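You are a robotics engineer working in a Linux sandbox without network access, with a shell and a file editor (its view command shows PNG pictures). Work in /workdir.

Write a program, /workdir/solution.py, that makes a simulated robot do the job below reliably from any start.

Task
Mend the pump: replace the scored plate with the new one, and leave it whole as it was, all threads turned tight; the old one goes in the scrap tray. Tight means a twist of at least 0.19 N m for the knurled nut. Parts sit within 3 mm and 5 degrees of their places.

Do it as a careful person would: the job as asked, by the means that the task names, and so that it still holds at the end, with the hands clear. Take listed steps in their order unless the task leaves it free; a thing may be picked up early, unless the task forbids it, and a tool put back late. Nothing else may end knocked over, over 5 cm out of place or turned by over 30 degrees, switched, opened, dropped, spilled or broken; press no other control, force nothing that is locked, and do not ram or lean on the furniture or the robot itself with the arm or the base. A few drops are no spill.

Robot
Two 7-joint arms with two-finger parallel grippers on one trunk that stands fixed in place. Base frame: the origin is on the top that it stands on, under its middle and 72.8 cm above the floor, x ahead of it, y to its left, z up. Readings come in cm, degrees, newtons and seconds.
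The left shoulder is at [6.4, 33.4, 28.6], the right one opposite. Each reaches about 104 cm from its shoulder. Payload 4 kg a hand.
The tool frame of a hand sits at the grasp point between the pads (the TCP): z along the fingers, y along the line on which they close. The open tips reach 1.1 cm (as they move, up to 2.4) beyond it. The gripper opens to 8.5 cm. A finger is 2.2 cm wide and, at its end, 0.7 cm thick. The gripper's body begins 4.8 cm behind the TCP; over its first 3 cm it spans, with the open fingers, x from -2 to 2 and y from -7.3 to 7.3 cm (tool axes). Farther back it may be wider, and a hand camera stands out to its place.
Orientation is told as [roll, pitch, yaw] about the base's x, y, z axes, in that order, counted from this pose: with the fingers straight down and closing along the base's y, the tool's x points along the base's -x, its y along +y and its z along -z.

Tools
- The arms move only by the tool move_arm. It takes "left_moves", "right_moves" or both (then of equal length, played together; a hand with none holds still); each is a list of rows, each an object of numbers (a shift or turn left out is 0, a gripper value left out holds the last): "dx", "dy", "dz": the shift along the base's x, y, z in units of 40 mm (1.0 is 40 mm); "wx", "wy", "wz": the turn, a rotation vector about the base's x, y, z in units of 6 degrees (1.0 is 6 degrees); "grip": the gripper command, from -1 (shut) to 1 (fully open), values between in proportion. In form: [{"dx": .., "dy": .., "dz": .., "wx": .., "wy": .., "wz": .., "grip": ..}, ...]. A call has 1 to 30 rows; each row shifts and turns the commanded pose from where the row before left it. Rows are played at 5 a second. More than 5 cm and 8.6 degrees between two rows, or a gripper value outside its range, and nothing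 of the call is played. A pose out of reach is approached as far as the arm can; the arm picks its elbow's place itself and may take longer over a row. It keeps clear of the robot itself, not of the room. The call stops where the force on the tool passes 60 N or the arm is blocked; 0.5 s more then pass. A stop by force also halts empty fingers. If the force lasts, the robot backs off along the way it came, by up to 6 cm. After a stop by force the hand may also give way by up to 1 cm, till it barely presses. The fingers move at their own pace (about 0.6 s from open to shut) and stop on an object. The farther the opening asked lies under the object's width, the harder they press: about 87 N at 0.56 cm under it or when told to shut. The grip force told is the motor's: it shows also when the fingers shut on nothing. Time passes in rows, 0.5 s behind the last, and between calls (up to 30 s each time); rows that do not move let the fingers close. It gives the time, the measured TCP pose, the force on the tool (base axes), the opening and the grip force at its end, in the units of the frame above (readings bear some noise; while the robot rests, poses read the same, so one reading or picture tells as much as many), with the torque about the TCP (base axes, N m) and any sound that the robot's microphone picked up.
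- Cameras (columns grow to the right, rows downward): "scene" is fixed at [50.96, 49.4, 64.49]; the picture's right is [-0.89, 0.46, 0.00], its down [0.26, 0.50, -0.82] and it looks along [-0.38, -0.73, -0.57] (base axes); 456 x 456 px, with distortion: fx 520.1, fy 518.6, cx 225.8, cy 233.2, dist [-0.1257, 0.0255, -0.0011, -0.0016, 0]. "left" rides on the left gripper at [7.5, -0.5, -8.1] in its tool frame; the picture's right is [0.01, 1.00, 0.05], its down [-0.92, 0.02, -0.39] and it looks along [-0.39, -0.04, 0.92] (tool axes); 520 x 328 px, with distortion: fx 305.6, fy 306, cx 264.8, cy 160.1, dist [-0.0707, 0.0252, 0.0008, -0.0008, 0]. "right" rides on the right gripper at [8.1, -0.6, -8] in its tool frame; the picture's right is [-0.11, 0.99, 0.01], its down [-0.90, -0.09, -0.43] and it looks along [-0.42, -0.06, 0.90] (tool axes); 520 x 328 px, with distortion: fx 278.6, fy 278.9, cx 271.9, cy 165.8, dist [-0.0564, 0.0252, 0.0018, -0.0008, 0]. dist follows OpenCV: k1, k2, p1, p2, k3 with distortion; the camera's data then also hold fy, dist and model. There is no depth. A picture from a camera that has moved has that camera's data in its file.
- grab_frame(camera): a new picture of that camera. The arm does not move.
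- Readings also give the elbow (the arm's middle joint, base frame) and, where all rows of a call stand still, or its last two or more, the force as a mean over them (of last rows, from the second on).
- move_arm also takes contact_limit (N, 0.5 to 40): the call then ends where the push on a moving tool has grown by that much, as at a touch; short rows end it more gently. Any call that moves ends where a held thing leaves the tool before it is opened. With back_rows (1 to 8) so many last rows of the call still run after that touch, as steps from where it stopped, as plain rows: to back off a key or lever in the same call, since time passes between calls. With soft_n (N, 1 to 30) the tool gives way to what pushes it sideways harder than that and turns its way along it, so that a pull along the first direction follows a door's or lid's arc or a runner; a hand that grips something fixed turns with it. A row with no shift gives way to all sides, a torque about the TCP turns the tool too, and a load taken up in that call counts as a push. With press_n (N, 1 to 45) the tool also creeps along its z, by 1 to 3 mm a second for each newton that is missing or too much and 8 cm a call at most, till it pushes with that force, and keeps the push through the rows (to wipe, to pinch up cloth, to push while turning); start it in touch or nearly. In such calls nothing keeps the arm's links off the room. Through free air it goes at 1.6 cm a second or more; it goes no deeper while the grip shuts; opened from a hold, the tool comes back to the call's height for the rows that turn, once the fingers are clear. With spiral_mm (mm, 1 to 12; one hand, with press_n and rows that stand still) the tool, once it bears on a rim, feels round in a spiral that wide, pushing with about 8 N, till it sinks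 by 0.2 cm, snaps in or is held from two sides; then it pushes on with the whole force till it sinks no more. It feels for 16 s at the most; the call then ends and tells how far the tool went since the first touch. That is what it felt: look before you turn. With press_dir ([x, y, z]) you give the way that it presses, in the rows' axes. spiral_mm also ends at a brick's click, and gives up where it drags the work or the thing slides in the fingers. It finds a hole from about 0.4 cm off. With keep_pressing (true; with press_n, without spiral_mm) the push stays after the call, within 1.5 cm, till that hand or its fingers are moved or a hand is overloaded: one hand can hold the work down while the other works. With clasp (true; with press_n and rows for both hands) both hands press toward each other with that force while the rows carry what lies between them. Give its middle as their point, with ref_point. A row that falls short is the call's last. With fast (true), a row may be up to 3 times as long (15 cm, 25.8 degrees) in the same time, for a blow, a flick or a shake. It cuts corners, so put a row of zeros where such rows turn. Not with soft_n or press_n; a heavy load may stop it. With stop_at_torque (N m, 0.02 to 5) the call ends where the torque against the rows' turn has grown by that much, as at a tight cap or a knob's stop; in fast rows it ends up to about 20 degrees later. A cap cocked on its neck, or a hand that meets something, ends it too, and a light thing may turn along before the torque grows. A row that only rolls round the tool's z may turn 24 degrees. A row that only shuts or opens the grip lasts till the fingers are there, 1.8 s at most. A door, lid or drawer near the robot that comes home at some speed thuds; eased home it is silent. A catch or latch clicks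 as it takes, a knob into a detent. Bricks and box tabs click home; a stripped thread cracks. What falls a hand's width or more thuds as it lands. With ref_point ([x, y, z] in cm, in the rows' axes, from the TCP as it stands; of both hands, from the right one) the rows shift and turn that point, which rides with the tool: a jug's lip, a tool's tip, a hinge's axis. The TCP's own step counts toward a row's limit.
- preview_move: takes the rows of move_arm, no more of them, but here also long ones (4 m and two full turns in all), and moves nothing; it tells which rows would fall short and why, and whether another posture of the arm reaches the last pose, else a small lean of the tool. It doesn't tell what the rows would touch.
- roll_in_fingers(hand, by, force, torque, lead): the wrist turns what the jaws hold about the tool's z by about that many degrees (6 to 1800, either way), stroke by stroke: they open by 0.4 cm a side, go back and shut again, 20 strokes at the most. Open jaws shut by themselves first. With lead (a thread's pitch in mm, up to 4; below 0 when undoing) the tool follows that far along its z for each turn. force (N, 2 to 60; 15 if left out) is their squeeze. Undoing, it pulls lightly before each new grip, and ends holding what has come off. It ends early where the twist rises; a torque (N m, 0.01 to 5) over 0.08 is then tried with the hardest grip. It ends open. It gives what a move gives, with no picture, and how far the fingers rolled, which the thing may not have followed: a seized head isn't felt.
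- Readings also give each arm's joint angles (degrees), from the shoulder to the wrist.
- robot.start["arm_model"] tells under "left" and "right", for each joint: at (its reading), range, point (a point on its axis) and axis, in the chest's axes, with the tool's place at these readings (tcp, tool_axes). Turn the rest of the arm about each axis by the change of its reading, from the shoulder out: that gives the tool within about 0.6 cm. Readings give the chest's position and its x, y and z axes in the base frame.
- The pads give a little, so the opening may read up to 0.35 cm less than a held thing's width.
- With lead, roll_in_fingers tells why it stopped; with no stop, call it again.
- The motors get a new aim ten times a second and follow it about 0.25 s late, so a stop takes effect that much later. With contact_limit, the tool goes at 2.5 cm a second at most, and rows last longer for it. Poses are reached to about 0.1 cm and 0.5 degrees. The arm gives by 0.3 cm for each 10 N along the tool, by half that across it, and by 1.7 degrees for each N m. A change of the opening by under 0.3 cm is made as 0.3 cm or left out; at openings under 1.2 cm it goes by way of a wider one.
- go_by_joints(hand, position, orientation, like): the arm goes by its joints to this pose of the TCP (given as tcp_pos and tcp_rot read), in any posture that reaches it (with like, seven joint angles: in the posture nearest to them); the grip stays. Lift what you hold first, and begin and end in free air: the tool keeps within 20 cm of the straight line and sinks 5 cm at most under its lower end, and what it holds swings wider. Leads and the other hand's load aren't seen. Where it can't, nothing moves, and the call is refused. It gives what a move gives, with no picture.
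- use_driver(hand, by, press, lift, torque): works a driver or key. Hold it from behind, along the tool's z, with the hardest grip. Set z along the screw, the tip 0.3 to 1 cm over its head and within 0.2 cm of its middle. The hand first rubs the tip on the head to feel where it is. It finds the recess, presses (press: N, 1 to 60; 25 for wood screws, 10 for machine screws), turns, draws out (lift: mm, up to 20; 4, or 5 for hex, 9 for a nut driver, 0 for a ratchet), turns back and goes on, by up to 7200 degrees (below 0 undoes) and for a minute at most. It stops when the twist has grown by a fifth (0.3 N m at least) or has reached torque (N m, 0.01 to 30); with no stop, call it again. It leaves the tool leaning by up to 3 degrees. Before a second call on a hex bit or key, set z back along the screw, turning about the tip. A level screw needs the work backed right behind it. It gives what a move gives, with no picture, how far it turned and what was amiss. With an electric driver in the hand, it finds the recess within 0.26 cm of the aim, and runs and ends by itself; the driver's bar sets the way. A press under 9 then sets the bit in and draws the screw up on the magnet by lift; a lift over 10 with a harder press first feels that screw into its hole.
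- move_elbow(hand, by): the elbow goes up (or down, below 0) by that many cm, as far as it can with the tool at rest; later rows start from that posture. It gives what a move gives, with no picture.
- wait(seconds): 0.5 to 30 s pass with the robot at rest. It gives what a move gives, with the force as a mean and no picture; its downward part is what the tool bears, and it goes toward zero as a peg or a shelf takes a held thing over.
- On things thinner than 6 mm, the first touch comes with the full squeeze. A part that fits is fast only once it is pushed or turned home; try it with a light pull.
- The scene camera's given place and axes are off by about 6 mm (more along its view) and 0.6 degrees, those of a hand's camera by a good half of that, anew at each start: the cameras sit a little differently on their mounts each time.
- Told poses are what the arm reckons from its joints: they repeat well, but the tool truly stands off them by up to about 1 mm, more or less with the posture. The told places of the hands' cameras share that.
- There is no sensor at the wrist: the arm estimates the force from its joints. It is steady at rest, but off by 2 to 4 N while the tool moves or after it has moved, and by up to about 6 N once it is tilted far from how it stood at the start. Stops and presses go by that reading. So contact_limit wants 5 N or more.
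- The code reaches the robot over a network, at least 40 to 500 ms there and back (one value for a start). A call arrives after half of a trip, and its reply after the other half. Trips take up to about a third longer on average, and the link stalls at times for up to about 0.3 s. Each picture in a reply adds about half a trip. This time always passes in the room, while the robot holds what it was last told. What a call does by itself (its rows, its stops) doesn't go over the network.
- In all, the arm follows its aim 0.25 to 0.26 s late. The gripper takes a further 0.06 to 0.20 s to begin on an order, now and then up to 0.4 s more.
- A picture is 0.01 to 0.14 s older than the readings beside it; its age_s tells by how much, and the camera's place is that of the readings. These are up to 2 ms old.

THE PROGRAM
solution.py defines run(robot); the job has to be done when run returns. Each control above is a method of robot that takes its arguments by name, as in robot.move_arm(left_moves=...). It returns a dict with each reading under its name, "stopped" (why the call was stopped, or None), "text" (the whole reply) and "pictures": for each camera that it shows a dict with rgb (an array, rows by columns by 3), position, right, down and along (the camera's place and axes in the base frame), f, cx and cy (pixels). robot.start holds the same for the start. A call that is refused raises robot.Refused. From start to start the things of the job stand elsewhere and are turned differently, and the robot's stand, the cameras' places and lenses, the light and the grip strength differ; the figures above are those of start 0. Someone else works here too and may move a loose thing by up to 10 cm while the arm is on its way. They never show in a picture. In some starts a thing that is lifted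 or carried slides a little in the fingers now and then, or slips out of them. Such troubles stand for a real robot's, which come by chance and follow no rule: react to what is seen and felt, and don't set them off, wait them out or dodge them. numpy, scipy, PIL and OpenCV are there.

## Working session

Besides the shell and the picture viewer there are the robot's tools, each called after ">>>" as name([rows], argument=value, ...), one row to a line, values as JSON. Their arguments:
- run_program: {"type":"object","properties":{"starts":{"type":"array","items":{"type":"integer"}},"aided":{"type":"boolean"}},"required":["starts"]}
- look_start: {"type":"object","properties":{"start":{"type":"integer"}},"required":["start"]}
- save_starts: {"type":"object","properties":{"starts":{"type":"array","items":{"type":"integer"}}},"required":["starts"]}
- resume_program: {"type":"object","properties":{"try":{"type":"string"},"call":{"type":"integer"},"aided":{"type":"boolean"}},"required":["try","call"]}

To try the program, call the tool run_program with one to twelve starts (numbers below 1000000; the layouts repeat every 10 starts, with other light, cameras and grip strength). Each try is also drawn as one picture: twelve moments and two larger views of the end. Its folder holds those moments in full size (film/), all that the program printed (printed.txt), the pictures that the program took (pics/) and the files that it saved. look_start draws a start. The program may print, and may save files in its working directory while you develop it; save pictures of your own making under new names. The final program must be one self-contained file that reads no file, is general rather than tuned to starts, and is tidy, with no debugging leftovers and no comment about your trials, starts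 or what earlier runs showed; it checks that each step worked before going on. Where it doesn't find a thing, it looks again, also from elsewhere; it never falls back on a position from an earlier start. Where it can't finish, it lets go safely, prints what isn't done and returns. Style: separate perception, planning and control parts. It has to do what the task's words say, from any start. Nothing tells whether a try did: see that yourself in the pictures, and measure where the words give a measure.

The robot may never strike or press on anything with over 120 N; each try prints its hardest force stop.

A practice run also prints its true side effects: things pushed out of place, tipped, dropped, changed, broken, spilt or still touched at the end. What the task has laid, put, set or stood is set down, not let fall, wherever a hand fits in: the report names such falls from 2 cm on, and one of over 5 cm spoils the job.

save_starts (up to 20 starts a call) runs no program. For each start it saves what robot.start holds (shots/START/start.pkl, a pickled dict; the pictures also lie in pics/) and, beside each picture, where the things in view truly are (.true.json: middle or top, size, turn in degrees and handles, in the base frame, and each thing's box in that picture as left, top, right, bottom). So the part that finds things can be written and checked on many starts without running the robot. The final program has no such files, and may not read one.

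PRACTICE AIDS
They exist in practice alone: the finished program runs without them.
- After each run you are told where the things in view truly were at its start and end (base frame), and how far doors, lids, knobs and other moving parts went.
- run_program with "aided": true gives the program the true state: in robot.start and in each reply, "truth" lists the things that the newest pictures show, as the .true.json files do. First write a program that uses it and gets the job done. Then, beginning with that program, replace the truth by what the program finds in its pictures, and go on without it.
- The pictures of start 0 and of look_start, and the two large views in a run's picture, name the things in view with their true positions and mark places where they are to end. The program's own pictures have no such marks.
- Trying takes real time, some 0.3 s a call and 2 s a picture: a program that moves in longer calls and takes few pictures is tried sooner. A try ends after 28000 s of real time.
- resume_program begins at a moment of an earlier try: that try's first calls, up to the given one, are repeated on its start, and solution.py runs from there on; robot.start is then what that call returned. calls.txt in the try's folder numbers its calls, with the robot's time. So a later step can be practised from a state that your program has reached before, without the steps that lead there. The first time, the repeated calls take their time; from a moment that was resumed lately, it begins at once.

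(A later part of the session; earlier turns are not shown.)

```bash
cd /workdir; cat src/p5_control.py | sed -n 420,820p
```

```text
    def __init__(self, robot):
        super().__init__(robot)
        self.hold_down = 10  # the force on a nut that keeps the pump from turning on the bench
        self.twists = {}  # those measured on each nut
        self.misses = 0  # how often the held part failed to go into its seat
        self.troubles = (Mishap, robot.Refused, ValueError, IndexError)  # the last two come of an empty search

    def attempt(self, step, *arguments):
        """Do a step, anew after each mishap. Raises the last mishap if it never works."""
        failures = 0
        self.planner.refused.clear()
        while True:
            try:
                if failures:
                    self.recover()
                return step(*arguments)
            except self.troubles as trouble:
                failures += self.ATTEMPTS // 2 if isinstance(trouble, Missing) else 1
                if failures >= self.ATTEMPTS:
                    raise
                print(f"Trying anew, as {trouble}.")

    def recover(self):
        """Take note of a dropped part, bring the hand up into free air, and see whether the pump was moved."""
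        arm, part = self.arm, self.held
        if not arm:
            return
        if part and not arm.loaded:
            self.scene.drop(part, arm.pose @ inverse(self.grasp))
            self.held = self.pump_seen_by = None
            arm.wait(2.0)
        if not self.held and (part or arm.squeeze > 3 or arm.pressed):
            arm.grip(min(arm.opening + 1.2, FULLY_OPEN))
        self.rise()
        if arm.level is not None and not self.pump_seen_by:
            with contextlib.suppress(Mishap):
                self.look_at_pump()

    def rise(self, least=0.0):
        """Lift the hand and its load clear of the things; where the other arm bars that, a little away from it."""
        arm = self.arm
        target = self.above(shift(z=least) @ arm.pose)
        if difference(arm.pose, target)[0] < 0.3:
            return
        away = shift(*unit(arm.pose[:2, 3] + COLUMNS[arm.hand] - sum(COLUMNS.values())))
        if self.held:
            if not any(arm.ease_to(pose, 0.4, self.held.wriggle) for pose in (target, away @ target)):
                raise Mishap(f"the {self.held.name} doesn't come free")
            return
        try:
            arm.go(target, within=0.3)
        except Mishap:
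            arm.go(away @ target, within=0.5)

    def see(self, part, within=np.inf):
        """Look at a part from here, where it should not be farther off than given."""
        view, before = self.look(), part.pose
        if difference(part.pose, self.scene.seat_of(part))[0] < 3:
            self.check_pump(view)
        if not self.scene.spot(part, view):
            part.state = "lost"
            raise Mishap(f"the {part.name} isn't where it was")
        if length(apply(part.pose, part.shape.hull) - apply(before, part.shape.hull)).max() > within:
            raise Mishap(f"the {part.name} has moved")

    def close_on(self, part, grasp, hardest=False):
        """Bring the fingers down round a part, guided by sight, and close them."""
        arm = self.arm
        tool, width = part.pose @ grasp, part.width_in(grasp)
        opening = Terrain(self.scene, [part]).opening_at(tool, width)
        hover = shift(z=max(self.above(tool, opening)[2, 3] - tool[2, 3], 3.5))
        self.travel(hover @ tool)
        arm.grip(opening)
        for within, lift in ((2.0, hover), (0.6, np.eye(4))):
            before = part.pose
            with self.trying(tool):
                self.see(part, within)
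                tool = carried_along(part, before, tool)
                arm.go(lift @ tool)
                if lift is hover and arm.feel_to(tool, 0.5) > 0.3:
                    raise Mishap(f"the fingers didn't get round the {part.name}")
        if length(part.centre - self.scene.pump.centre) < 9:
            self.pump_seen_by = None
        with self.trying(tool):
            arm.grip(0 if hardest else max(width - 0.5, 0))
            if arm.squeeze < 5 or abs(arm.opening - width) > 0.45:
                raise Mishap(f"the fingers didn't close on the {part.name}")

    def take_up(self, part):
        self.held, self.grasp, part.state = part, inverse(part.pose) @ self.arm.pose, "held"
        self.arm.loaded, part.fell, self.misses = True, False, 0

    def check_hold(self, view):
        if not self.scene.spot_held(self.held, view, self.arm.pose):
            raise Mishap(f"the {self.held.name} isn't to be seen in the fingers")
        self.grasp = inverse(self.held.pose) @ self.arm.pose

    def pick(self, part, move):
        self.use(move.hand)
        if move.place == "seat" and self.pump_seen_by is not self.arm:
            self.look_at_pump()
        if part.is_nut and part.state == "seated":
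            self.unscrew(part)
        else:
            self.close_on(part, move.grasp)
            self.scene.note_spin(part)
            self.take_up(part)
        self.rise(1.5)
        self.check_hold(self.look())

    def put(self, part, move):
        (self.insert if move.place == "seat" else self.set_down)(part, move)
        self.let_go(part)
        self.rise(3.5)
        self.see(part)

    def set_down(self, part, move):
        """Lower the held part till it touches the bench or the tray's floor."""
        arm, wary = self.arm, shift(z=(TRAY_HEIGHT + 1) * (move.place == "tray"))
        self.travel(self.above(wary @ move.goal @ self.grasp))
        self.check_hold(self.look())
        tool = move.goal @ self.grasp
        arm.go(self.above(wary @ tool), within=0.2)
        if arm.feel_to(shift(z=-0.12) @ tool) > 0.6:
            if move.place == "tray":
                self.rise(3)
                self.find_tray()
            else:
                self.scene.note_obstacle(part, move.goal)
            raise Mishap(f"something is in the way of the {part.name}")

    def insert(self, part, move):
        """Lower the held part into its seat; a nut, onto the start of its thread."""
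        arm, scene = self.arm, self.scene

        def hover():
            self.travel(self.above(part.twin_near(scene.seat_of(part), move.goal) @ self.grasp))
            return self.look()

        if self.pump_seen_by is not arm and not part.is_round:
            self.look_at_pump()
        view = hover()
        self.check_hold(view)
        if part.is_round:
            self.check_pump(view)
        elif not scene.shows_pump(view):  # a plate may hide all of it
            if not scene.shows_pump(self.look_at(scene.pump.centre, 28)):
                self.look_at_pump()
            self.check_hold(hover())
        tool = part.twin_near(scene.seat_of(part), part.pose) @ self.grasp
        entry = shift(z=part.design.entry * part.scale - part.seat[2, 3] + 0.3) @ tool
        arm.go(shift(z=arm.pose[2, 3] - tool[2, 3]) @ tool, within=0.2)
        self.pump_seen_by = None
        if arm.feel_to(entry, 0.5) < 0.3:
            arm.go(entry)
            end, slack = (0.4, 0.45) if part.is_nut else (-0.08, 0.12)
            if arm.ease_to(shift(z=end) @ tool, slack, part.wriggle):
                return
        self.misses += 1
        raise Mishap(f"the {part.name} doesn't go into its seat")

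    def let_go(self, part):
        arm = self.arm
        part.pose, part.state = arm.pose @ inverse(self.grasp), "loose"
        self.held, arm.loaded = None, False
        arm.grip(Terrain(self.scene, [part]).opening_at(arm.pose, part.width_in(self.grasp)))

    def shove(self, part):
        """Shove a part that the fingers can't get round."""
        move = self.planner.shove(part, self.arm.hand)
        if not np.isfinite(move.cost):
            part.state = "lost"
            raise Mishap(f"no hand can get at the {part.name}")
        self.use(move.hand)
        arm, tool = self.arm, part.pose @ move.grasp
        self.travel(self.above(shift(z=3.5) @ tool, 4.0))
        arm.grip(4.0)
        self.see(part, 0.7)
        self.planner.refused.append((arm.hand, tool))
        arm.grip(NEARLY_SHUT)
        arm.feel_to(shift(z=-1) @ tool)
        arm.press(7)
        offset = (move.goal @ move.grasp - tool)[:2, 3]
        part.pose, part.state, self.pump_seen_by = move.goal, "lost", None
        arm.follow([arm.pose, shift(*offset) @ arm.pose], 0.4, contact_limit=18)
        arm.grip(NEARLY_SHUT)
        self.rise(6)

    def retrieve(self, part):
        """Find a lost part; it may just have fallen into its seat."""
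        if self.scene.is_in_seat(part):
            self.use(self.hand_to_see(part.centre))
            guess, view = replace(part), self.look_at(part.centre, 22)
            self.check_pump(view)
            if self.scene.spot(guess, view) and guess.state == "seated":
                return self.scene.place(part, guess.pose)
        self.find(part)

    def bring(self, part, place):
        """Bring a part to its seat, into the tray, onto the bench or home.

        If it fell where it is to stay, set it down anew. If it keeps missing its seat, grasp it anew from the bench.
        """
        for _ in range(14):
            if part.state == "lost":
                self.retrieve(part)
            there = self.scene.is_at(part, place)
            if there and (not part.fell or part.is_nut or place == "bench"):
                return
            next_place = "bench" if self.held and self.misses > 2 else place
            move = self.planner.move(part, next_place, self.arm.hand, self.grasp if self.held else None)
            if np.isfinite(move.cost):
                (self.put if self.held else self.pick)(part, move)
            elif there:
                return
            elif part.state == "loose":
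                self.shove(part)
            else:
                raise Mishap(f"no hand can move the {part.name}")
        raise Mishap(f"the {part.name} doesn't stay where it is put")

    def slide_pump(self, goal, slack=1.2):
        """Slide the closed pump over the bench, as far toward the goal as a hand can, unless it stands near it."""
        scene = self.scene
        terrain = Terrain(scene, scene.whole_pump)
        for pose in between(scene.pump.pose, scene.on_bench(goal), [1, 0.85, 0.7]):
            distance, angle = difference(scene.pump.pose, pose)
            if distance < slack and angle < 7 * slack:
                return
            move = self.planner.slide(terrain, pose, self.arm.hand)
            if np.isfinite(move.cost):
                break
        else:
            raise Mishap("no hand can slide the pump")
        self.use(move.hand)
        arm, cover = self.arm, scene.parts["cover"]
        self.close_on(cover, move.grasp)
        arm.go(scene.on_bench(pose) @ inverse(scene.pump.pose) @ arm.pose, 0.5, 0.08)
        scene.move_pump(scene.on_bench(pose))
        arm.grip(cover.width + 1.2)
        self.rise()
        self.check_pump(self.look())
        if difference(scene.pump.pose, pose)[0] > 1.2:
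            raise Mishap("the pump didn't slide along")

    def grip_nut(self, nut, way, hardest):
        """Grip a nut at the start of a stroke, anticlockwise (1) or clockwise (-1). Gives the stroke's angle."""
        arm = self.arm
        tools = self.planner.strokes(Terrain(self.scene, [nut]), arm.hand, nut, nut.pose)[::way]
        if len(tools) < 8:
            raise Mishap(f"there is no room to turn the {nut.name}")
        if difference(arm.pose, tools[0])[0] > 1:
            self.close_on(nut, inverse(nut.pose) @ tools[0], hardest)
        else:
            arm.grip(nut.width + 0.9)
            if abs(arm.joints[2]) > 58:
                arm.roll(twist_of(arm.hand, tools[len(tools) // 2]) - twist_of(arm.hand, arm.pose))
                arm.lift_elbow()
            arm.roll(twist_of(arm.hand, tools[0]) - twist_of(arm.hand, arm.pose))
            before = nut.pose
            self.see(nut, 1.0)
            arm.go(carried_along(nut, before, tools[0]))
            arm.grip(0 if hardest else nut.width - 0.45)
        return 6.0 * (len(tools) - 1)

    def turn_nut(self, nut, angle, step=360):
        """Turn the gripped nut, with a look after each step. Tells whether the pump stayed behind, as it should."""
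        count = int(np.ceil(abs(angle) / step))
        for _ in range(count):
            before = self.scene.pump.pose
            if abs(angle) < 20:
                self.arm.roll(angle, 4)
            else:
                self.arm.roll(angle / count, stop_at_torque=0.5 if angle < 0 else 1.0)
            self.see(nut)
            if np.sign(angle) * heading(self.scene.pump.pose @ inverse(before)) > 3 + 0.015 * abs(angle) / count:
                return False
        return True

    def hold_harder(self, by=13):
        self.hold_down = np.clip(self.hold_down + by, 10, 36)

    def loosen(self, nut):
        """Start a nut turning. At the very top of its thread it may be caught, till it is turned in a little."""
        if self.scene.rise_of(nut) > 0.45:
            self.grip_nut(nut, -1, False)
            self.arm.press(6)
            self.turn_nut(nut, -60, 30)
            return
        for _ in range(4):
            self.grip_nut(nut, 1, True)
            self.arm.press(self.hold_down)
            if self.turn_nut(nut, 15) and self.turn_nut(nut, 15):
                return
            self.hold_harder()
        raise Mishap(f"the {nut.name} doesn't turn")

    def unscrew(self, nut):
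        """Undo a nut till it rises no more and is seen to come off its stud, and keep hold of it."""
        self.loosen(nut)
        highest, idle = -np.inf, 0
        for count in range(60):
            stroke = self.grip_nut(nut, 1, False)
            if self.scene.rise_of(nut) > highest + 0.06:
                highest, idle = self.scene.rise_of(nut), 0
            if not self.turn_nut(nut, stroke, 360 if count else 30):
                raise Mishap(f"the pump turns with the {nut.name}")
            idle += stroke
            if idle > 560:
                if self.comes_off(nut):
                    return
                idle = 0
        raise Mishap(f"the {nut.name} doesn't come off")

    def comes_off(self, nut):
        """Lift the gripped nut a little. If the pump comes along, let it down again."""
        arm, low = self.arm, self.arm.pose
        self.take_up(nut)
        arm.follow([low, shift(z=0.9) @ low], 0.3)
        if self.scene.pump_stands_flat(self.look()):
            return True
        arm.go(low, 0.3)
        self.let_go(nut)
        self.see(nut)
        return False

    def screw_down(self, nut):
        """Run a nut down its stud till it is about a turn from its seat. If it binds, take it off again."""
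        self.bring(nut, "seat")
        for count in range(60):
            free = 360 * (self.scene.rise_of(nut) - 0.1) / THREAD_PITCH
            if free < 60:
                return
            stroke = self.grip_nut(nut, -1, False)
            self.arm.press(6)
            if not self.turn_nut(nut, -min(stroke, free), 360 if count else 40):
                if self.scene.rise_of(nut) < 0.25:
                    return
                self.unscrew(nut)
                break
        raise Mishap(f"the {nut.name} doesn't run down its stud")

    def strain(self, nut):
        """Turn a nut in by short steps, for a stroke at most, till it resists. Gives the twist that it then bears.

        The wrist's reading drifts as the arm moves, so the twist is measured by its fall as the fingers let go.
        """
        arm = self.arm
        stroke = self.grip_nut(nut, -1, True)
        lowest, readings = arm.pose[2, 3] - 0.3, []
        arm.press(self.hold_down)
        for _ in range(int(stroke // 10)):
            if not self.turn_nut(nut, -10):
                self.hold_harder()
                break
            if arm.pose[2, 3] < lowest:  # the fingers slide down the nut
                self.hold_harder(-5)
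                break
            readings.append(arm.twist)
            if surely_over(readings, TIGHT, 0.35):
                break
        on_cover = arm.pose[2, 3] < lowest - 0.15
        return arm.grip(nut.width + 0.9) * (not on_cover)

    def tighten(self, nut):
        """Turn a nut, with the pump pressed onto the bench, till it is measured to be tight.

        The hardest twist that it ever bore is the one that counts, so after many of them less doubt is left.
        """
        self.screw_down(nut)
        twists, before = self.twists.setdefault(nut, []), self.scene.pump.pose
        for count in itertools.count():
            if surely_over(twists, TIGHT, np.interp(len(twists), (16, 40), (0.22, 0.1))):
                break
            if count == 8 or difference(self.scene.pump.pose, before)[1] > 22:
                raise Mishap(f"the {nut.name} doesn't get tight")
            twists.append(self.strain(nut))
        self.rise(3.5)
        self.see(nut)
        if self.scene.rise_of(nut) > 0.15:
            raise Mishap(f"the {nut.name} stays high on its stud")
        print(f"The {nut.name} is tight: it bore {twists[-1]:.2f} N m.")


def surely_over(readings, value, doubt):
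    """Whether the last few readings lie over the value by more than their doubt, which is less for more of them."""
    return any(np.mean(readings[-count:]) > value + doubt / np.sqrt(count) for count in range(1, len(readings) + 1))


def carried_along(part, before, tool):
    """The tool's pose at a part that has moved from a pose; a round part's spin doesn't matter."""
    pose = part.pose
    if part.is_round:
        pose = pose @ turn(z=heading(inverse(pose) @ before))
    return pose @ inverse(before) @ tool
```

```bash
cd /workdir; cat src/p1_shapes.py
```

```text
# ======================================================================================
# Shapes
# ======================================================================================

@dataclass
class Prism:
    """An upright prism over a convex outline. Without a colour it is a hole."""
    outline: np.ndarray
    low: float
    high: float
    colour: str = None
    bevel: float = 0.0  # of its upper rim
    radius: float = 0.0  # if it is a cylinder

    @cached_property
    def middle(self):
        return self.outline.mean(0)

    @cached_property
    def extent(self):
        return length(self.outline - self.middle).max()

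    @cached_property
    def sides(self):
        return np.roll(self.outline, -1, 0) - self.outline

    @cached_property
    def outward(self):
        return unit(self.sides[:, ::-1] * [1, -1])

    @cached_property
    def corners(self):
        return np.vstack([at_height(self.outline, z) for z in (self.low, self.high)])

    def scaled(self, scale):
        return Prism(self.outline * scale, self.low * scale, self.high * scale,
                     self.colour, self.bevel * scale, self.radius * scale)

    def placed(self, pose):
        """The prism as an upright pose places it."""
        return replace(self, outline=apply(pose, at_height(self.outline, 0.0))[:, :2],
                       low=self.low + pose[2, 3], high=self.high + pose[2, 3])

    def contains(self, points, margin):
        x, y, z = points.T
        leeway = margin - np.clip(z - self.high + self.bevel, 0, self.bevel)
        inside = ((z > self.low - margin) & (z < self.high + margin)
                  & ((x - self.middle[0]) ** 2 + (y - self.middle[1]) ** 2 < (self.extent + leeway) ** 2))
        if not self.radius:
            beyond = points[inside, :2] @ self.outward.T - (self.outward * self.outline).sum(1)
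            inside[inside] = beyond.max(1) < leeway[inside]
        return inside

    def edges(self, spacing):
        """Points on its edges, and the way that the edge runs at each."""
        if self.radius:
            count = max(16, int(2 * np.pi * self.radius / spacing))
            outward = direction(np.arange(count) * 360 / count)
            rim, feet = self.middle + outward * self.radius, np.zeros((0, 2))
        else:
            counts = np.maximum(length(self.sides) / spacing, 2).astype(int)
            outward = np.repeat(self.outward, counts, 0)
            rim = np.vstack([corner + np.outer((np.arange(count) + 0.5) / count, side)
                             for corner, side, count in zip(self.outline, self.sides, counts)])
            feet = self.outline[(self.outward * np.roll(self.outward, 1, 0)).sum(1) < 0.7]
        rims = [at_height(rim, self.low), at_height(rim, self.high - self.bevel)]
        if self.bevel:
            rims.append(at_height(rim - self.bevel * outward, self.high))
        uprights = self.uprights(feet, spacing)
        along = [at_height(outward[:, ::-1] * [-1, 1], 0.0)] * len(rims) + [np.tile(UP, (len(uprights), 1))]
        return np.vstack(rims + [uprights]), np.vstack(along)

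    def uprights(self, feet, spacing):
        count = int((self.high - self.bevel - self.low) / spacing)
        levels = self.low + (np.arange(count) + 0.5) * spacing
        return at_height(np.repeat(feet, count, 0), np.tile(levels, len(feet)))

    def limbs(self, eye, spacing):
        """Points on the two lines that bound a cylinder as seen from the eye."""
        toward = eye[:2] - self.middle
        if not self.radius or not self.colour or length(toward) < 3 * self.radius:
            return np.zeros((0, 3))
        half = np.degrees(np.arccos(self.radius / length(toward)))
        feet = self.middle + direction(bearing(toward) + np.array([-half, half])) * self.radius
        return self.uprights(feet, spacing)


def cylinder(diameter, low, high, colour=None, x=0.0, y=0.0, bevel=0.0):
    return Prism(direction(np.arange(0, 360, 30)) * diameter / 2 + [x, y], low, high, colour, bevel, diameter / 2)


def block(long, wide, low, high, colour, bevel=0.0):
    return Prism(SQUARE * [long / 2, wide / 2], low, high, colour, bevel)


def spokes(count, flank, low, high, colour):
    """Teeth or jaws round the z axis. The flank lists (radius, half width), from the root outward."""
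    flank = np.array(flank)
    spoke = Prism(np.vstack([flank * [1, -1], flank[::-1]]), low, high, colour)
    return [spoke.placed(turn(z=360 * k / count)) for k in range(count)]


class Shape:
    """A rigid thing made of prisms, with its origin under its middle."""
    SIGHT_STEPS = np.r_[0.06, 0.12, 0.2, np.arange(0.3, 2, 0.2), np.arange(2, 14, 0.45)]

    def __init__(self, prisms):
        self.prisms = prisms
        self.solids = [prism for prism in prisms if prism.colour]
        self.colour = self.solids[0].colour
        self.corners = np.vstack([prism.corners for prism in self.solids])
        self.radius = length(self.corners[:, :2]).max()
        self.height = self.corners[:, 2].max()
        self.middle = UP * self.height / 2
        self.spacing = 0.35 if self.radius > 4 else 0.2
        self.sketches = {}

    def contains(self, points, skin=0.01):
        flat = points.reshape(-1, 3)
        near = (flat[:, 2] < self.height) & (flat[:, 2] > 0) & (length(flat[:, :2]) < self.radius)
        if near.any():
            close = flat[near]
            inside = np.any([prism.contains(close, -skin) for prism in self.solids], 0)
            for prism in self.prisms:
                if not prism.colour:
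                    inside[inside] = ~prism.contains(close[inside], skin)
            near[near] = inside
        return near.reshape(points.shape[:-1])

    def hides(self, points, eye):
        rays = points[:, None] + unit(eye - points)[:, None] * self.SIGHT_STEPS[:, None]
        return self.contains(rays).any(1)

    @cached_property
    def edges(self):
        """The prisms' edges, but for those that lie flush in a face or inside the shape."""
        points, along = map(np.vstack, zip(*[prism.edges(self.spacing) for prism in self.prisms]))
        across = np.cross(along, UP)
        filled = sum(self.contains(points + 0.02 * (side * across + up * UP), 0).astype(int)
                     for side, up in direction(np.arange(22.5, 360, 45)))
        crease = (filled % 4 > 0) | (along @ UP > 0.5)
        return points[crease], along[crease]

    def edges_from(self, eye, count=None):
        """The edges that an eye in the shape's frame sees, as pairs of close points; or a sample of them."""
        limbs = np.vstack([prism.limbs(eye, self.spacing) for prism in self.prisms])
        points = np.vstack([self.edges[0], limbs])
        along = np.vstack([self.edges[1], np.tile(UP, (len(limbs), 1))])
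        picked = np.linspace(0, len(points) - 1, count or len(points)).round().astype(int)
        picked = picked[~self.hides(points[picked], eye)]
        return np.stack([points, points + 0.02 * along], 1)[picked]

    @cached_property
    def patches(self):
        """Points on the faces that have the shape's main colour."""
        ring = at_height(direction(np.arange(0, 360, 90)) * self.spacing, 0.0)
        points = []
        for prism in self.solids:
            if prism.colour == self.colour:
                level = (prism.low + prism.high) / 2
                spots = at_height(disc_of_points(self.radius, self.radius / 4), level)
                spots = spots[prism.contains(spots, 0) & self.contains(spots[:, None] + ring).all(1), :2]
                points += [at_height(spots, prism.low), at_height(spots, prism.high)]
                if prism.radius:
                    points.append(at_height(prism.outline, level))
        return np.vstack(points)

    def patches_from(self, eye):
        return self.patches[~self.hides(self.patches, eye)]

    def sketch_from(self, eye):
        """A few edges and patches as seen from about this direction."""
        key = tuple(np.round(6 * unit(eye - self.middle)))
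        if key not in self.sketches:
            self.sketches[key] = self.edges_from(eye, 110 + 8 * len(self.prisms)), self.patches_from(eye)
        return self.sketches[key]

    @cached_property
    def hull(self):
        """A sparse set of points all round the shape, for clearance checks."""
        points = np.vstack([self.corners, self.edges[0]])
        return points[np.unique(np.round(points / min(1.5, self.radius / 2)), axis=0, return_index=True)[1]]

    @cached_property
    def core(self):
        """The hull drawn in a little, so that a pose that is slightly off doesn't reach into a wall."""
        return self.hull - 0.3 * unit(self.hull - self.middle)


# The pump's design, at its nominal size. Its x axis runs from the drive gear to the idler.
STUD_X, AXLE_X = 5.67, 1.42
STUD_TOP, SHAFT_TOP, CASE_TOP, COVER_TOP = 8.58, 9.5, 5.55, 7.27
THREAD_PITCH, THREAD_LENGTH = 0.125, 0.87

PUMP_BASE = [
    block(17.97, 9.46, 0.12, 0.9, "green", bevel=0.29),
    block(14.05, 4.41, 0.9, 3.365, "grey", bevel=0.21),
    *[cylinder(0.92, 0.9, 1.04, "black", x, y) for x, y in SQUARE * [7.74, 3.59]],
    *[cylinder(0.75, 3.365, top, "grey", side * x, bevel=0.11)
      for x, top in ((STUD_X, STUD_TOP), (AXLE_X, 5.32)) for side in (-1, 1)],
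]
GEAR = [
    cylinder(2.17, 0, 1.42, "black"),
    cylinder(1.51, 1.42, 3.085, "grey", bevel=0.13),
    *spokes(10, [(1.03, 0.166), (1.43, 0.204), (1.665, 0.03)], 0, 1.42, "black"),
]
SHAFT = [cylinder(1.11, 3.085, 5.44, "grey", bevel=0.13)]
NUT = [cylinder(2.61, 0.54, 1.48, "brass", bevel=0.09), cylinder(1.4, 0, 0.54, "brass"), cylinder(0.88, 0, 1.48)]
COUPLING = [
    cylinder(2.44, 0.04, 2.42, "grey", bevel=0.09),
    cylinder(1.22, 0.04, 2.42),
    *spokes(3, [(0.715, 0.26), (1.12, 0.26)], 2.42, 3.04, "grey"),
]


@dataclass
class Design:
    """What a part is like, where it sits in the pump, and where the fingers take it."""
    prisms: list
    seat: np.ndarray  # its pose in the pump
    entry: float  # the level in the pump where it meets what it slides onto
    period: float  # the turn after which it looks the same
    width: float  # between the fingers
    grip_level: float = 0.08  # how far down the fingers go
    grip_top: float = 0.0  # where the cylinder ends that they hold
    pinch: float = 0.3  # how far behind the fingertips its axis crosses the pads
    tipped: tuple = ()  # the tilts that it can rest at on its side


def plate_design(wide, thick, bore, colour, level, entry):
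    holes = [cylinder(diameter, 0, thick, x=side * x)
             for diameter, x in ((0.77, STUD_X), (bore, AXLE_X)) for side in (-1, 1)]
    return Design([block(14.0, wide, 0, thick, colour), *holes], shift(z=level), entry, 180, wide)


DESIGNS = {  # from the bottom of the stack to its top
    "scored plate": plate_design(4.65, 0.61, 0.77, "brown", 3.39, STUD_TOP),
    "new plate": plate_design(4.65, 0.61, 0.77, "brass", 3.39, STUD_TOP),
    "gear case": plate_design(4.94, 1.48, 3.42, "grey", 4.05, STUD_TOP),
    "drive gear": Design(GEAR + SHAFT, shift(-AXLE_X, 0, 4.06), CASE_TOP, 36, 1.51, 1.65, 3.0, 0.7, (90, 105)),
    "idler gear": Design(GEAR, shift(AXLE_X, 0, 4.06) @ turn(z=18), CASE_TOP, 36, 1.51, 1.65, 3.0, 0.7, (90, 118)),
    "seal plate": plate_design(5.22, 0.51, 1.55, "orange", 5.57, SHAFT_TOP),
    "cover": plate_design(5.5, 1.095, 1.55, "green", 6.14, SHAFT_TOP),
    "first nut": Design(NUT, shift(STUD_X, 0, COVER_TOP), STUD_TOP, 15, 2.61, 0.5, 1.48, 0.5, (90, 50)),
    "second nut": Design(NUT, shift(-STUD_X, 0, COVER_TOP), STUD_TOP, 15, 2.61, 0.5, 1.48, 0.5, (90, 50)),
    "coupling": Design(COUPLING, shift(-AXLE_X, 0, COVER_TOP), SHAFT_TOP, 120, 2.44, 0.5, 2.42, 0.8, (90,)),
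}


TRAY_HEIGHT, TRAY_WALL = 3.4, 0.3
STAND_WIDTH, STAND_DEPTH, STAND_HEIGHT, STAND_SLOPE = 44.0, 24.0, 30.0, 1.8  # of the leaflet's stand
REST_HEIGHT, REST_SIZES = 2.0, (0.94, 0.97, 1.0, 1.03, 1.06)  # of the loose rest that the new plate comes on
REST = Design([block(11.0, 5.95, 0, 0.4, "brass"), *[block(1.25, 3.5, 0.4, 1.5, "brass").placed(shift(x)) for x in (-4, 4)]],
              seat=np.eye(4), entry=0, period=180, width=5.95)


def tray_shape(long, wide):
    """An open box. Its walls are prisms of their own, so that a map of heights shows its inside."""
    walls = [block(span, TRAY_WALL, 0, TRAY_HEIGHT, "red").placed(turn(z=90 * k) @ shift(y=(other - TRAY_WALL) / 2))
             for k, (span, other) in enumerate([(long, wide), (wide, long)] * 2)]
    return Shape([block(long, wide, 0, TRAY_WALL, "red"), *walls])


# The robot. Its arms stand on two columns, and a pole between them leans back.
COLUMNS = {"left": np.array([6.0, 33.0]), "right": np.array([6.0, -33.0])}
SHOULDER_LEVEL, UPPER_ARM, FOREARM, WRIST_TO_TCP = 28.6, 42.08, 31.43, 30.95
FULLY_OPEN, NEARLY_SHUT = 8.5, 0.8
NO_LOAD = np.zeros((0, 3))
TRUNK = [
    *[cylinder(9.8, 0, 150, "grey", *column) for column in COLUMNS.values()],
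    *[block(10.8, 10.8, 0, 0.6, "black").placed(shift(*column)) for column in COLUMNS.values()],
    cylinder(11.4, 0, 5, "black"),
    block(20, 5.6, 0, 10, "black").placed(shift(-2.5)),
    *[cylinder(5.6, 0, 150, "black", x) for x in range(-15, 1, 3)],
]


def fingertip(opening):
    """How far the fingertips reach beyond the TCP at this opening."""
    return 1.1 + 0.922 * (np.sqrt(5.71 ** 2 - (opening / 2 - 0.49) ** 2) - 4.3)


def finger_pieces(opening):
    """The fingers and their links as convex bodies in the tool's frame, each with eight corners."""
    inner, tip = opening / 2, fingertip(opening)
    sections = [np.array([(x, y, z) for x in (-half, half) for y in span]) for half, span, z in (
        (1.1, (inner, inner + 0.7), tip),
        (1.1, (inner, inner + 1.1), tip - 1.9),
        (1.1, (inner, inner + 2.0), tip - 3.8),
        (1.5, (inner, inner + 3.1), tip - 5.0),
        (2.0, (0.0, 6.4 + 0.1 * opening), -5.5))]
    return [np.vstack(pair) * [1, side, 1] for pair in zip(sections, sections[1:]) for side in (1, -1)]
```

```bash
cd /workdir; cat src/p3_scene.py | sed -n 1,420p
```

```text
def calibrate(sightings, shape, pose, leeway):
    """Find how a camera truly sits, from the poses that a shape seems to have in its views.

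    The shape stands upright near the pose, at the pose's height. The leeway is how far its size
    may be off. Gives the camera's correction, the shape's true pose and its relative size.
    """
    marks = [view.edges_of(shape, seen)[:, 0] for view, seen in sightings]
    pixels = [view.project(apply(seen, points)) for (view, seen), points in zip(sightings, marks)]

    def unpack(values):
        values = values * [0.3, 0.3, 0.4, 0.5, 0.5, 0.5, 1, 1, 3, leeway]
        return nudged(np.eye(4), values), shift(*values[6:8]) @ pose @ turn(z=values[8]), 1 + values[9]

    def misfit(values):
        correction, true_pose, size = unpack(values)
        gaps = [view.project(apply(true_pose, size * points), view.told_pose @ correction) - seen
                for (view, _), points, seen in zip(sightings, marks, pixels)]
        return np.concatenate([values, *[8 * gap.ravel() / np.sqrt(len(gap)) for gap in gaps]])

    return unpack(least_squares(misfit, np.zeros(10)).x)


class Map:
    """The cells of all maps of the bench."""
    STEP = 0.4
    PLACES = lattice(np.arange(-50, 100, STEP), np.arange(-115, 115, STEP))
    SIZE = PLACES.shape[:2]

    @staticmethod
    def cells(points):
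        return tuple(np.clip((points[..., k] - Map.PLACES[0, 0, k]) / Map.STEP + 0.5, 0, Map.SIZE[k] - 1).astype(int)
                     for k in (0, 1))

    @staticmethod
    def paint(layer, corners, value):
        cv2.fillConvexPoly(layer, cv2.convexHull(np.stack(Map.cells(corners)[::-1], -1).astype(np.int32)), value)

    @staticmethod
    def distance_to(mask):
        return distance_to(mask) * Map.STEP

    @staticmethod
    def relief(things, level):
        """The height of the topmost of the things at each cell."""
        layer = np.full(Map.SIZE, level, np.float32)
        bodies = [apply(thing.pose, prism.corners) for thing in things for prism in thing.shape.solids]
        for corners in sorted(bodies, key=lambda body: body[:, 2].max()):
            Map.paint(layer, corners, float(corners[:, 2].max()))
        return layer


def headroom(layer, poses, points):
    """The least height of the points over the layer of a map, at each of the poses."""
    placed = apply(poses, points)
    return (placed[..., 2] - layer[Map.cells(placed)]).min(-1)


class BenchMap:
    """Where the bench ends, and where something unknown stands on it."""

    def __init__(self):
        self.inside = np.ones(Map.SIZE, bool)
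        self.looks, self.plain = np.zeros(Map.SIZE), np.zeros(Map.SIZE)
        self.stand = np.zeros(Map.SIZE, np.float32)  # the heights of the leaflet's stand

    def bare(self, within=True):
        """Where it looks like bare bench. Small gaps in clutter don't; specks and thin lines, which are shadows, do."""
        plain = within & (self.plain > 0.4 * self.looks + 0.3) & (self.stand == 0)
        wide = large_patches(ndimage.binary_opening(plain, np.ones((5, 5))), 60 / Map.STEP ** 2)
        return ndimage.binary_closing(wide, np.ones((5, 5)))

    @property
    def free(self):
        return self.bare(self.inside)

    def heights(self):
        """How high the clutter may rise."""
        bare = self.bare()
        return ~bare * np.minimum(1.5 + STAND_SLOPE * Map.distance_to(bare), STAND_HEIGHT)

    def find_stand(self, front):
        """Find the leaflet's stand by the long straight rim that it turns to the front. It leans back from there."""
        bare = self.free
        clutter = self.inside & ~bare
        rims = Map.PLACES[clutter & (Map.distance_to(bare) < 0.5)]
        best = 0.68
        for back, along in direction(np.arange(0, 360, 2)[:, None] + [0, 90]):
            lines = rims[(rims - front) @ back > 0, None] + np.linspace(-0.5, 0.5, 40)[:, None] * STAND_WIDTH * along
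            backed = np.all([clutter[Map.cells(lines + depth * back)] for depth in (1, 3, 5)], 0)
            scores = (np.mean([backed & bare[Map.cells(lines - gap * back)] for gap in (0.5, 1.5, 2.5)], (0, 2))
                      + 0.1 * clutter[Map.cells(lines + 12 * back)].mean(1))
            if scores.max(initial=0) > best:
                best, offsets = scores.max(), Map.PLACES - lines[scores.argmax()].mean(0)
                depth = offsets @ back
                within = (depth > 0) & (depth < STAND_DEPTH) & (np.abs(offsets @ along) < STAND_WIDTH / 2 + 2.5)
                self.stand[:] = within * np.minimum(1.5 + STAND_SLOPE * depth, STAND_HEIGHT)

    def add(self, view, level, things):
        """Take in a view; near and steep looks count most, and what the known things hide not at all."""
        places = at_height(Map.PLACES, level)
        cells, distance = view.cells(places), length(places - view.eye)
        steep = distance < 2 * (view.eye[2] - level)
        weight = view.sight_past(things)[cells] * steep * (60 / np.maximum(distance, 30)) ** 2
        self.looks += weight
        self.plain += weight * view.plain[cells]
        view.forget()

    def declare(self, things, margin, plain):
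        mask = Map.distance_to(Map.relief(things, -np.inf) > -np.inf) <= margin
        self.looks[mask], self.plain[mask] = 8, 8 * plain

    def places_near(self, point, radius, step):
        """Places round a point where something may lie."""
        places = point[:2] + disc_of_points(radius, step)
        return places[self.inside[Map.cells(places)] & (self.stand[Map.cells(places)] < 10)]

    def stations(self, near):
        """Places to look at for a search of the bench, the nearest first."""
        places = near[:2] + disc_of_points(96, 24)
        return places[Map.distance_to(self.free)[Map.cells(places)] < 7]

    def find_borders(self, views, level, anchors):
        """Find the rectangle of long straight edges round the anchors, which are on the bench."""
        places = Map.PLACES[::3, ::3]
        points = at_height(places, level)
        tones = np.array([np.log(cv2.GaussianBlur(view.image, (0, 0), 2.5)[view.cells(points)] + 0.1) for view in views])
        unseen = ndimage.binary_dilation([~view.sees(points) for view in views], np.ones((1, 3, 3)))
        slopes = np.array([np.ma.median(np.ma.array(slope, mask=np.repeat(unseen[..., None], 3, 3)), 0).filled(0)
                           for slope in np.gradient(tones, axis=(1, 2))])
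        normals = direction(np.arange(360))
        offsets = (anchors @ normals.T).max(0) + 4
        lengths = []
        for normal, offset in zip(normals, offsets):
            across, along = (length(np.tensordot(way, slopes, 1)) for way in (normal, normal[::-1] * [1, -1]))
            beyond = (places @ normal - offset) / (3 * Map.STEP)
            votes = beyond[(across > 0.009) & (across > 3 * along) & (beyond > 0)]
            lengths.append(3 * Map.STEP * np.bincount(votes.astype(int), minlength=1))
        first = np.reshape([found.max() for found in lengths], (4, 90)).sum(0).argmax()
        for side in range(first, 360, 90):
            borders = 3 * Map.STEP * np.flatnonzero(lengths[side] > max(30, 0.7 * lengths[side].max()))
            self.inside &= Map.PLACES @ normals[side] < offsets[side] + (borders[0] if len(borders) else 5)


@dataclass(eq=False)
class Thing:
    name: str
    shape: Shape = None
    pose: np.ndarray = None

    @property
    def centre(self):
        return apply(self.pose, self.shape.middle[None])[0]


ROBOT = Thing("robot", Shape(TRUNK), np.eye(4))


@dataclass(eq=False)
class Part(Thing):
    design: Design = None
    scale: float = 1.0
    state: str = "seated"  # or "loose", "held", "lost"
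    spin: float = 0.0  # how it was turned in its seat
    fell: bool = False  # since it was last held

    @property
    def is_round(self):
        return bool(self.design.tipped)

    @property
    def is_nut(self):
        return self.design.prisms is NUT

    @property
    def width(self):
        return self.design.width * self.scale

    @property
    def wriggle(self):
        """By how many degrees it is wriggled for each cm that it is moved to and fro."""
        return 50 if self.is_round else 6

    @property
    def seat(self):
        return frame(self.design.seat[:3, :3], self.design.seat[:3, 3] * self.scale) @ turn(z=self.spin)

    def resize(self, scale):
        self.scale, self.shape = scale, Shape([prism.scaled(scale) for prism in self.design.prisms])

    def width_in(self, grasps):
        """Its size between the fingers: across it, or from face to face."""
        return np.where(np.abs(grasps[..., 2, 1]) > 0.7, self.shape.height, self.width)

    def twins(self, pose):
        """The poses in which it looks the same as in this one, which comes first."""
        return pose @ turn(z=np.arange(0, 360, self.design.period))

    def twin_near(self, pose, other):
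        return min(self.twins(pose), key=lambda twin: difference(twin, other)[1])


# How far a pose may be off in a fit: along x, y and z, and about them.
FLAT = (0.5, 0.5, 0.02, 0, 0, 5)
ON_BENCH = (0.5, 0.5, 0, 0, 0, 5)
FIXED = (0.01, 0.01, 0, 0, 0, 0)
STEADY = (0.3, 0.3, 0.05, 1, 1, 4)
FREE = (0.7, 0.7, 0.7, 10, 10, 10)
# The support from which a match is worth a closer look, is believed where it was expected, is believed
# anywhere, and needs no rival tried.
HINTED, SEEN, SURE, BEYOND_DOUBT = 0.2, 0.33, 0.48, 0.6


def distinct(matches, gap):
    """The matches worth a closer look, but for those that lie within the gap of an earlier one."""
    kept = []
    for match in matches:
        if match.support > HINTED and all(difference(match.pose, other.pose)[0] > gap for other in kept):
            kept.append(match)
    return kept


class Scene:
    """What is known of the things on the bench."""

    def __init__(self):
        self.level, self.scale = 0.0, 1.0
        self.bench = BenchMap()
        self.pump, self.tray = Thing("pump"), Thing("scrap tray")
        self.rest, self.rest_home = Part("plate rest", design=REST, state="lost"), None
        self.parts = {name: Part(name, design=design) for name, design in DESIGNS.items()}
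        self.parts["new plate"].state = "lost"
        self.assemblies = {}
        self.resize(1.0)

    def resize(self, factor):
        self.scale *= factor
        self.assemblies.clear()
        self.pump.shape = Shape([prism.scaled(self.scale) for prism in PUMP_BASE])
        for part in self.parts.values():
            part.resize(self.scale)

    def parts_that_are(self, *states):
        return [part for part in self.parts.values() if part.state in states]

    def things(self, without=()):
        """All that stands in a known place."""
        things = [self.pump, self.tray, *self.parts_that_are("seated", "loose")]
        return [thing for thing in things if thing.pose is not None and thing not in without]

    def around(self, pose, without):
        """The things that may hide something at this pose."""
        near = [thing for thing in self.things() if length(thing.centre - pose[:3, 3]) < thing.shape.radius + 9]
        return [thing for thing in near + self.parts_that_are("held") if thing not in without]

    @property
    def whole_pump(self):
        return [self.pump, *self.parts_that_are("seated")]

    @property
    def over_pump(self):
        """The parts that may hide the pump, but don't sit in it."""
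        return [part for part in self.parts_that_are("loose", "held") if length((part.centre - self.pump.centre)[:2]) < 7
                or part.state == "held"]

    @property
    def assembly(self):
        """The pump with what sits in it, as one shape."""
        seated = tuple(self.parts_that_are("seated"))
        if seated not in self.assemblies:
            prisms = [prism.placed(part.seat) for part in seated for prism in part.shape.prisms]
            self.assemblies[seated] = Shape(self.pump.shape.prisms + prisms)
        return self.assemblies[seated]

    def map_bench(self, views, things):
        """Map the bench anew, with these things known to stand on it."""
        things, self.bench = [ROBOT, *things], BenchMap()
        anchors = np.vstack([*COLUMNS.values(), *[thing.centre[:2] for thing in things]])
        self.bench.find_borders([view for view in views if view.eye[2] > 45], self.level, anchors)
        for view in views:
            self.bench.add(view, self.level, things)
        self.bench.declare(things, 1.0, True)
        self.bench.find_stand((ROBOT if self.pump.pose is None else self.pump).centre[:2])
        self.gauge_clutter()

    def gauge_clutter(self):
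        """Reckon how high the clutter may be. What lies round the new plate is its rest."""
        heights, plate = self.bench.heights(), self.parts["new plate"]
        if plate.pose is not None:
            heights = np.where(length(Map.PLACES - plate.centre[:2]) < 16, np.minimum(heights, REST_HEIGHT), heights)
        self.clutter = np.maximum(heights, self.bench.stand).astype(np.float32)

    def note_obstacle(self, part, pose):
        """Something unknown kept the part from coming down at this pose."""
        self.bench.declare([replace(part, pose=pose)], 0, False)

    def note_spin(self, part):
        """Keep how a round part is turned in its seat, so that it goes back the same."""
        if part.is_round and part.state == "seated":
            part.spin = heading(inverse(self.pump.pose @ part.design.seat) @ part.pose)
            self.assemblies.clear()

    def drop(self, part, pose):
        """Take a part to have fallen straight down from this pose."""
        seat = self.seat_of(part)
        level = Map.relief(self.things([part]), self.level)[Map.cells(pose[:3, 3])]
        if length((pose - seat)[:2, 3]) < 0.3:
            level = seat[2, 3] + THREAD_LENGTH * part.is_nut
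        part.pose, part.state, part.fell = shift(z=level - pose[2, 3]) @ pose, "lost", True

    def on_bench(self, pose):
        return shift(*pose[:2, 3], self.level) @ turn(z=heading(pose))

    def stand_pump(self, pose):
        """Take the pump to stand here, with its parts in their seats."""
        self.pump.pose = pose
        for part in self.parts_that_are("seated"):
            part.pose = pose @ part.seat

    def forget_pump(self):
        for thing in self.whole_pump:
            thing.pose = None

    def move_pump(self, pose):
        motion = pose @ inverse(self.pump.pose)
        for thing in self.whole_pump:
            thing.pose = motion @ thing.pose

    def seat_of(self, part):
        """Where the part belongs. The idler's teeth have to follow the drive gear's."""
        seat, drive = self.pump.pose @ part.seat, self.parts["drive gear"]
        if part.name == "idler gear" and drive.state == "seated":
            drive_seat = self.seat_of(drive)
            return seat @ turn(z=heading(inverse(drive.twin_near(drive.pose, drive_seat)) @ drive_seat))
        return seat

    def rise_of(self, part):
        return part.pose[2, 3] - self.seat_of(part)[2, 3]

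    def is_in_seat(self, part):
        """Whether the part is home; a nut may still be high on its stud."""
        offset = part.pose[:2, 3] - self.seat_of(part)[:2, 3]
        allowed = THREAD_LENGTH + 0.25 if part.is_nut else 0.25
        return length(offset) < 0.3 and abs(self.rise_of(part)) < allowed and tilt(part.pose) < 5

    def is_at(self, part, place):
        if place == "seat" or part.state != "loose":
            return place == "seat" and part.state == "seated"
        if place == "home":
            return np.all(np.array(difference(part.pose, self.rest_home)) < (3.5, 20))
        if place == "bench":
            apart = length(apply(self.pump.pose, self.pump.shape.hull) - apply(part.pose, part.shape.hull)[:, None])
            return tilt(part.pose) < 8 and part.pose[2, 3] < self.level + 0.5 and apart.min() > 1
        corners = apply(inverse(self.tray.pose) @ part.pose, part.shape.corners)
        return np.all(np.abs(corners) < self.tray.shape.corners.max(0))

    def sightings(self, shape, views, level, yaws):
        """Poses where several distant views seem to show a shape, the likeliest first."""
        places = at_height(Map.PLACES[::3, ::3], level)
        seen = np.array([view.sees(places + UP) for view in views])
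        votes = (seen & np.array([view.colours[shape.colour][view.cells(places + UP)] >= 1 for view in views])).sum(0)
        places = places[distance_to((votes >= 2) & (votes > 0.3 * seen.sum(0))) < 3.5]
        matches = []
        for view in views:
            matches += [fit(shape, pose, [view], (1, 1, 0.05, 3, 3, 5), reach=7)
                        for pose in search(shape, [view], places, turn(z=yaws), 3 * Map.STEP, 2)]
            view.forget()

        def backing(match):
            return sum(other.support ** 3 for other in matches if difference(match.pose, other.pose)[0] < 4)

        return [match.pose for match in distinct(sorted(matches, key=lambda match: -backing(match) * match.support), 6)]

    def match_pump(self, view, radius, yaws, spread):
        """The best match of the whole pump near its known pose."""
        places = at_height(self.pump.pose[:2, 3] + disc_of_points(radius, 0.7), self.level)
        starts = search(self.assembly, [view], places, turn(z=heading(self.pump.pose) + np.array(yaws)), 0.7, 2)
        return best_of(improved(Match(start, 0), self.assembly, [view], spread, self.over_pump) for start in starts)

    def pump_sightings(self, views):
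        """The pump's pose as each of the views shows it. While it is whole, they also tell which way round it is."""
        found = [(view, self.match_pump(view, 3, (-4, 0, 4), FREE)) for view in views]
        found = [(view, match.pose) for view, match in found if match.support > SURE]
        ways = (0, 180) if self.parts["coupling"].state == "seated" else (0,)
        matches = max(([fit(self.assembly, pose @ turn(z=way), [view], FREE) for view, pose in found] for way in ways),
                      key=lambda group: sum(match.support for match in group))
        return [(view, match.pose) for (view, _), match in zip(found, matches)]

    def spot_pump(self, view):
        """Update the pump's pose. The parts have play, so the last word is the base's own edges'."""
        match = fit(self.assembly, self.on_bench(self.pump.pose), [view], FLAT, self.over_pump)
        if match.support < SURE:
            match = improved(match, self.assembly, [view], (0.8, 0.8, 0.02, 0, 0, 8), self.over_pump)
        if match.support < SURE:
            match = best_of([match, self.match_pump(view, 11, np.arange(-60, 61, 6), FLAT)])
        if match.support < SEEN:
            return False
        self.move_pump(match.pose)
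        around = self.around(match.pose, [self.pump])
        self.move_pump(fit(self.pump.shape, match.pose, [view], (0.05, 0.05, 0.01, 0, 0, 0.3), around, 3).pose)
        return True

    def shows_pump(self, view):
        """Whether what little may show of the pump past a held plate is where it is expected."""
        match = fit(self.assembly, self.pump.pose, [view], FLAT, self.over_pump)
        return match.support > HINTED and np.all(np.array(difference(match.pose, self.pump.pose)) < (0.15, 1))

    def pump_stands_flat(self, view):
        match = fit(self.assembly, self.pump.pose, [view], FREE, self.over_pump)
        return match.support > SEEN and np.all(np.array(difference(match.pose, self.pump.pose)) < (0.3, 1.5))

    def match_in_seat(self, part, view):
        """The best match of the part upright on its studs or its pin, at about its known height."""
        seat = self.seat_of(part)
        around = self.around(seat, [part])
        spins = [0] if part.is_nut or not part.is_round else np.arange(0, part.design.period, 9)
        rises = [0, -0.15, 0.15] if part.is_nut else [0]
        starts = [shift(*seat[:2, 3], part.pose[2, 3] + rise) @ turn(z=heading(part.twin_near(seat, part.pose)) + spin)
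                  for spin in spins for rise in rises]
        spread = (0.02, 0.02, 0.3, 0, 0, 0) if part.is_nut else (0.1, 0.1, 0.03, 0, 0, 5)
        return best_of(fit(part.shape, start, [view], spread, around, 4) for start in starts)
```

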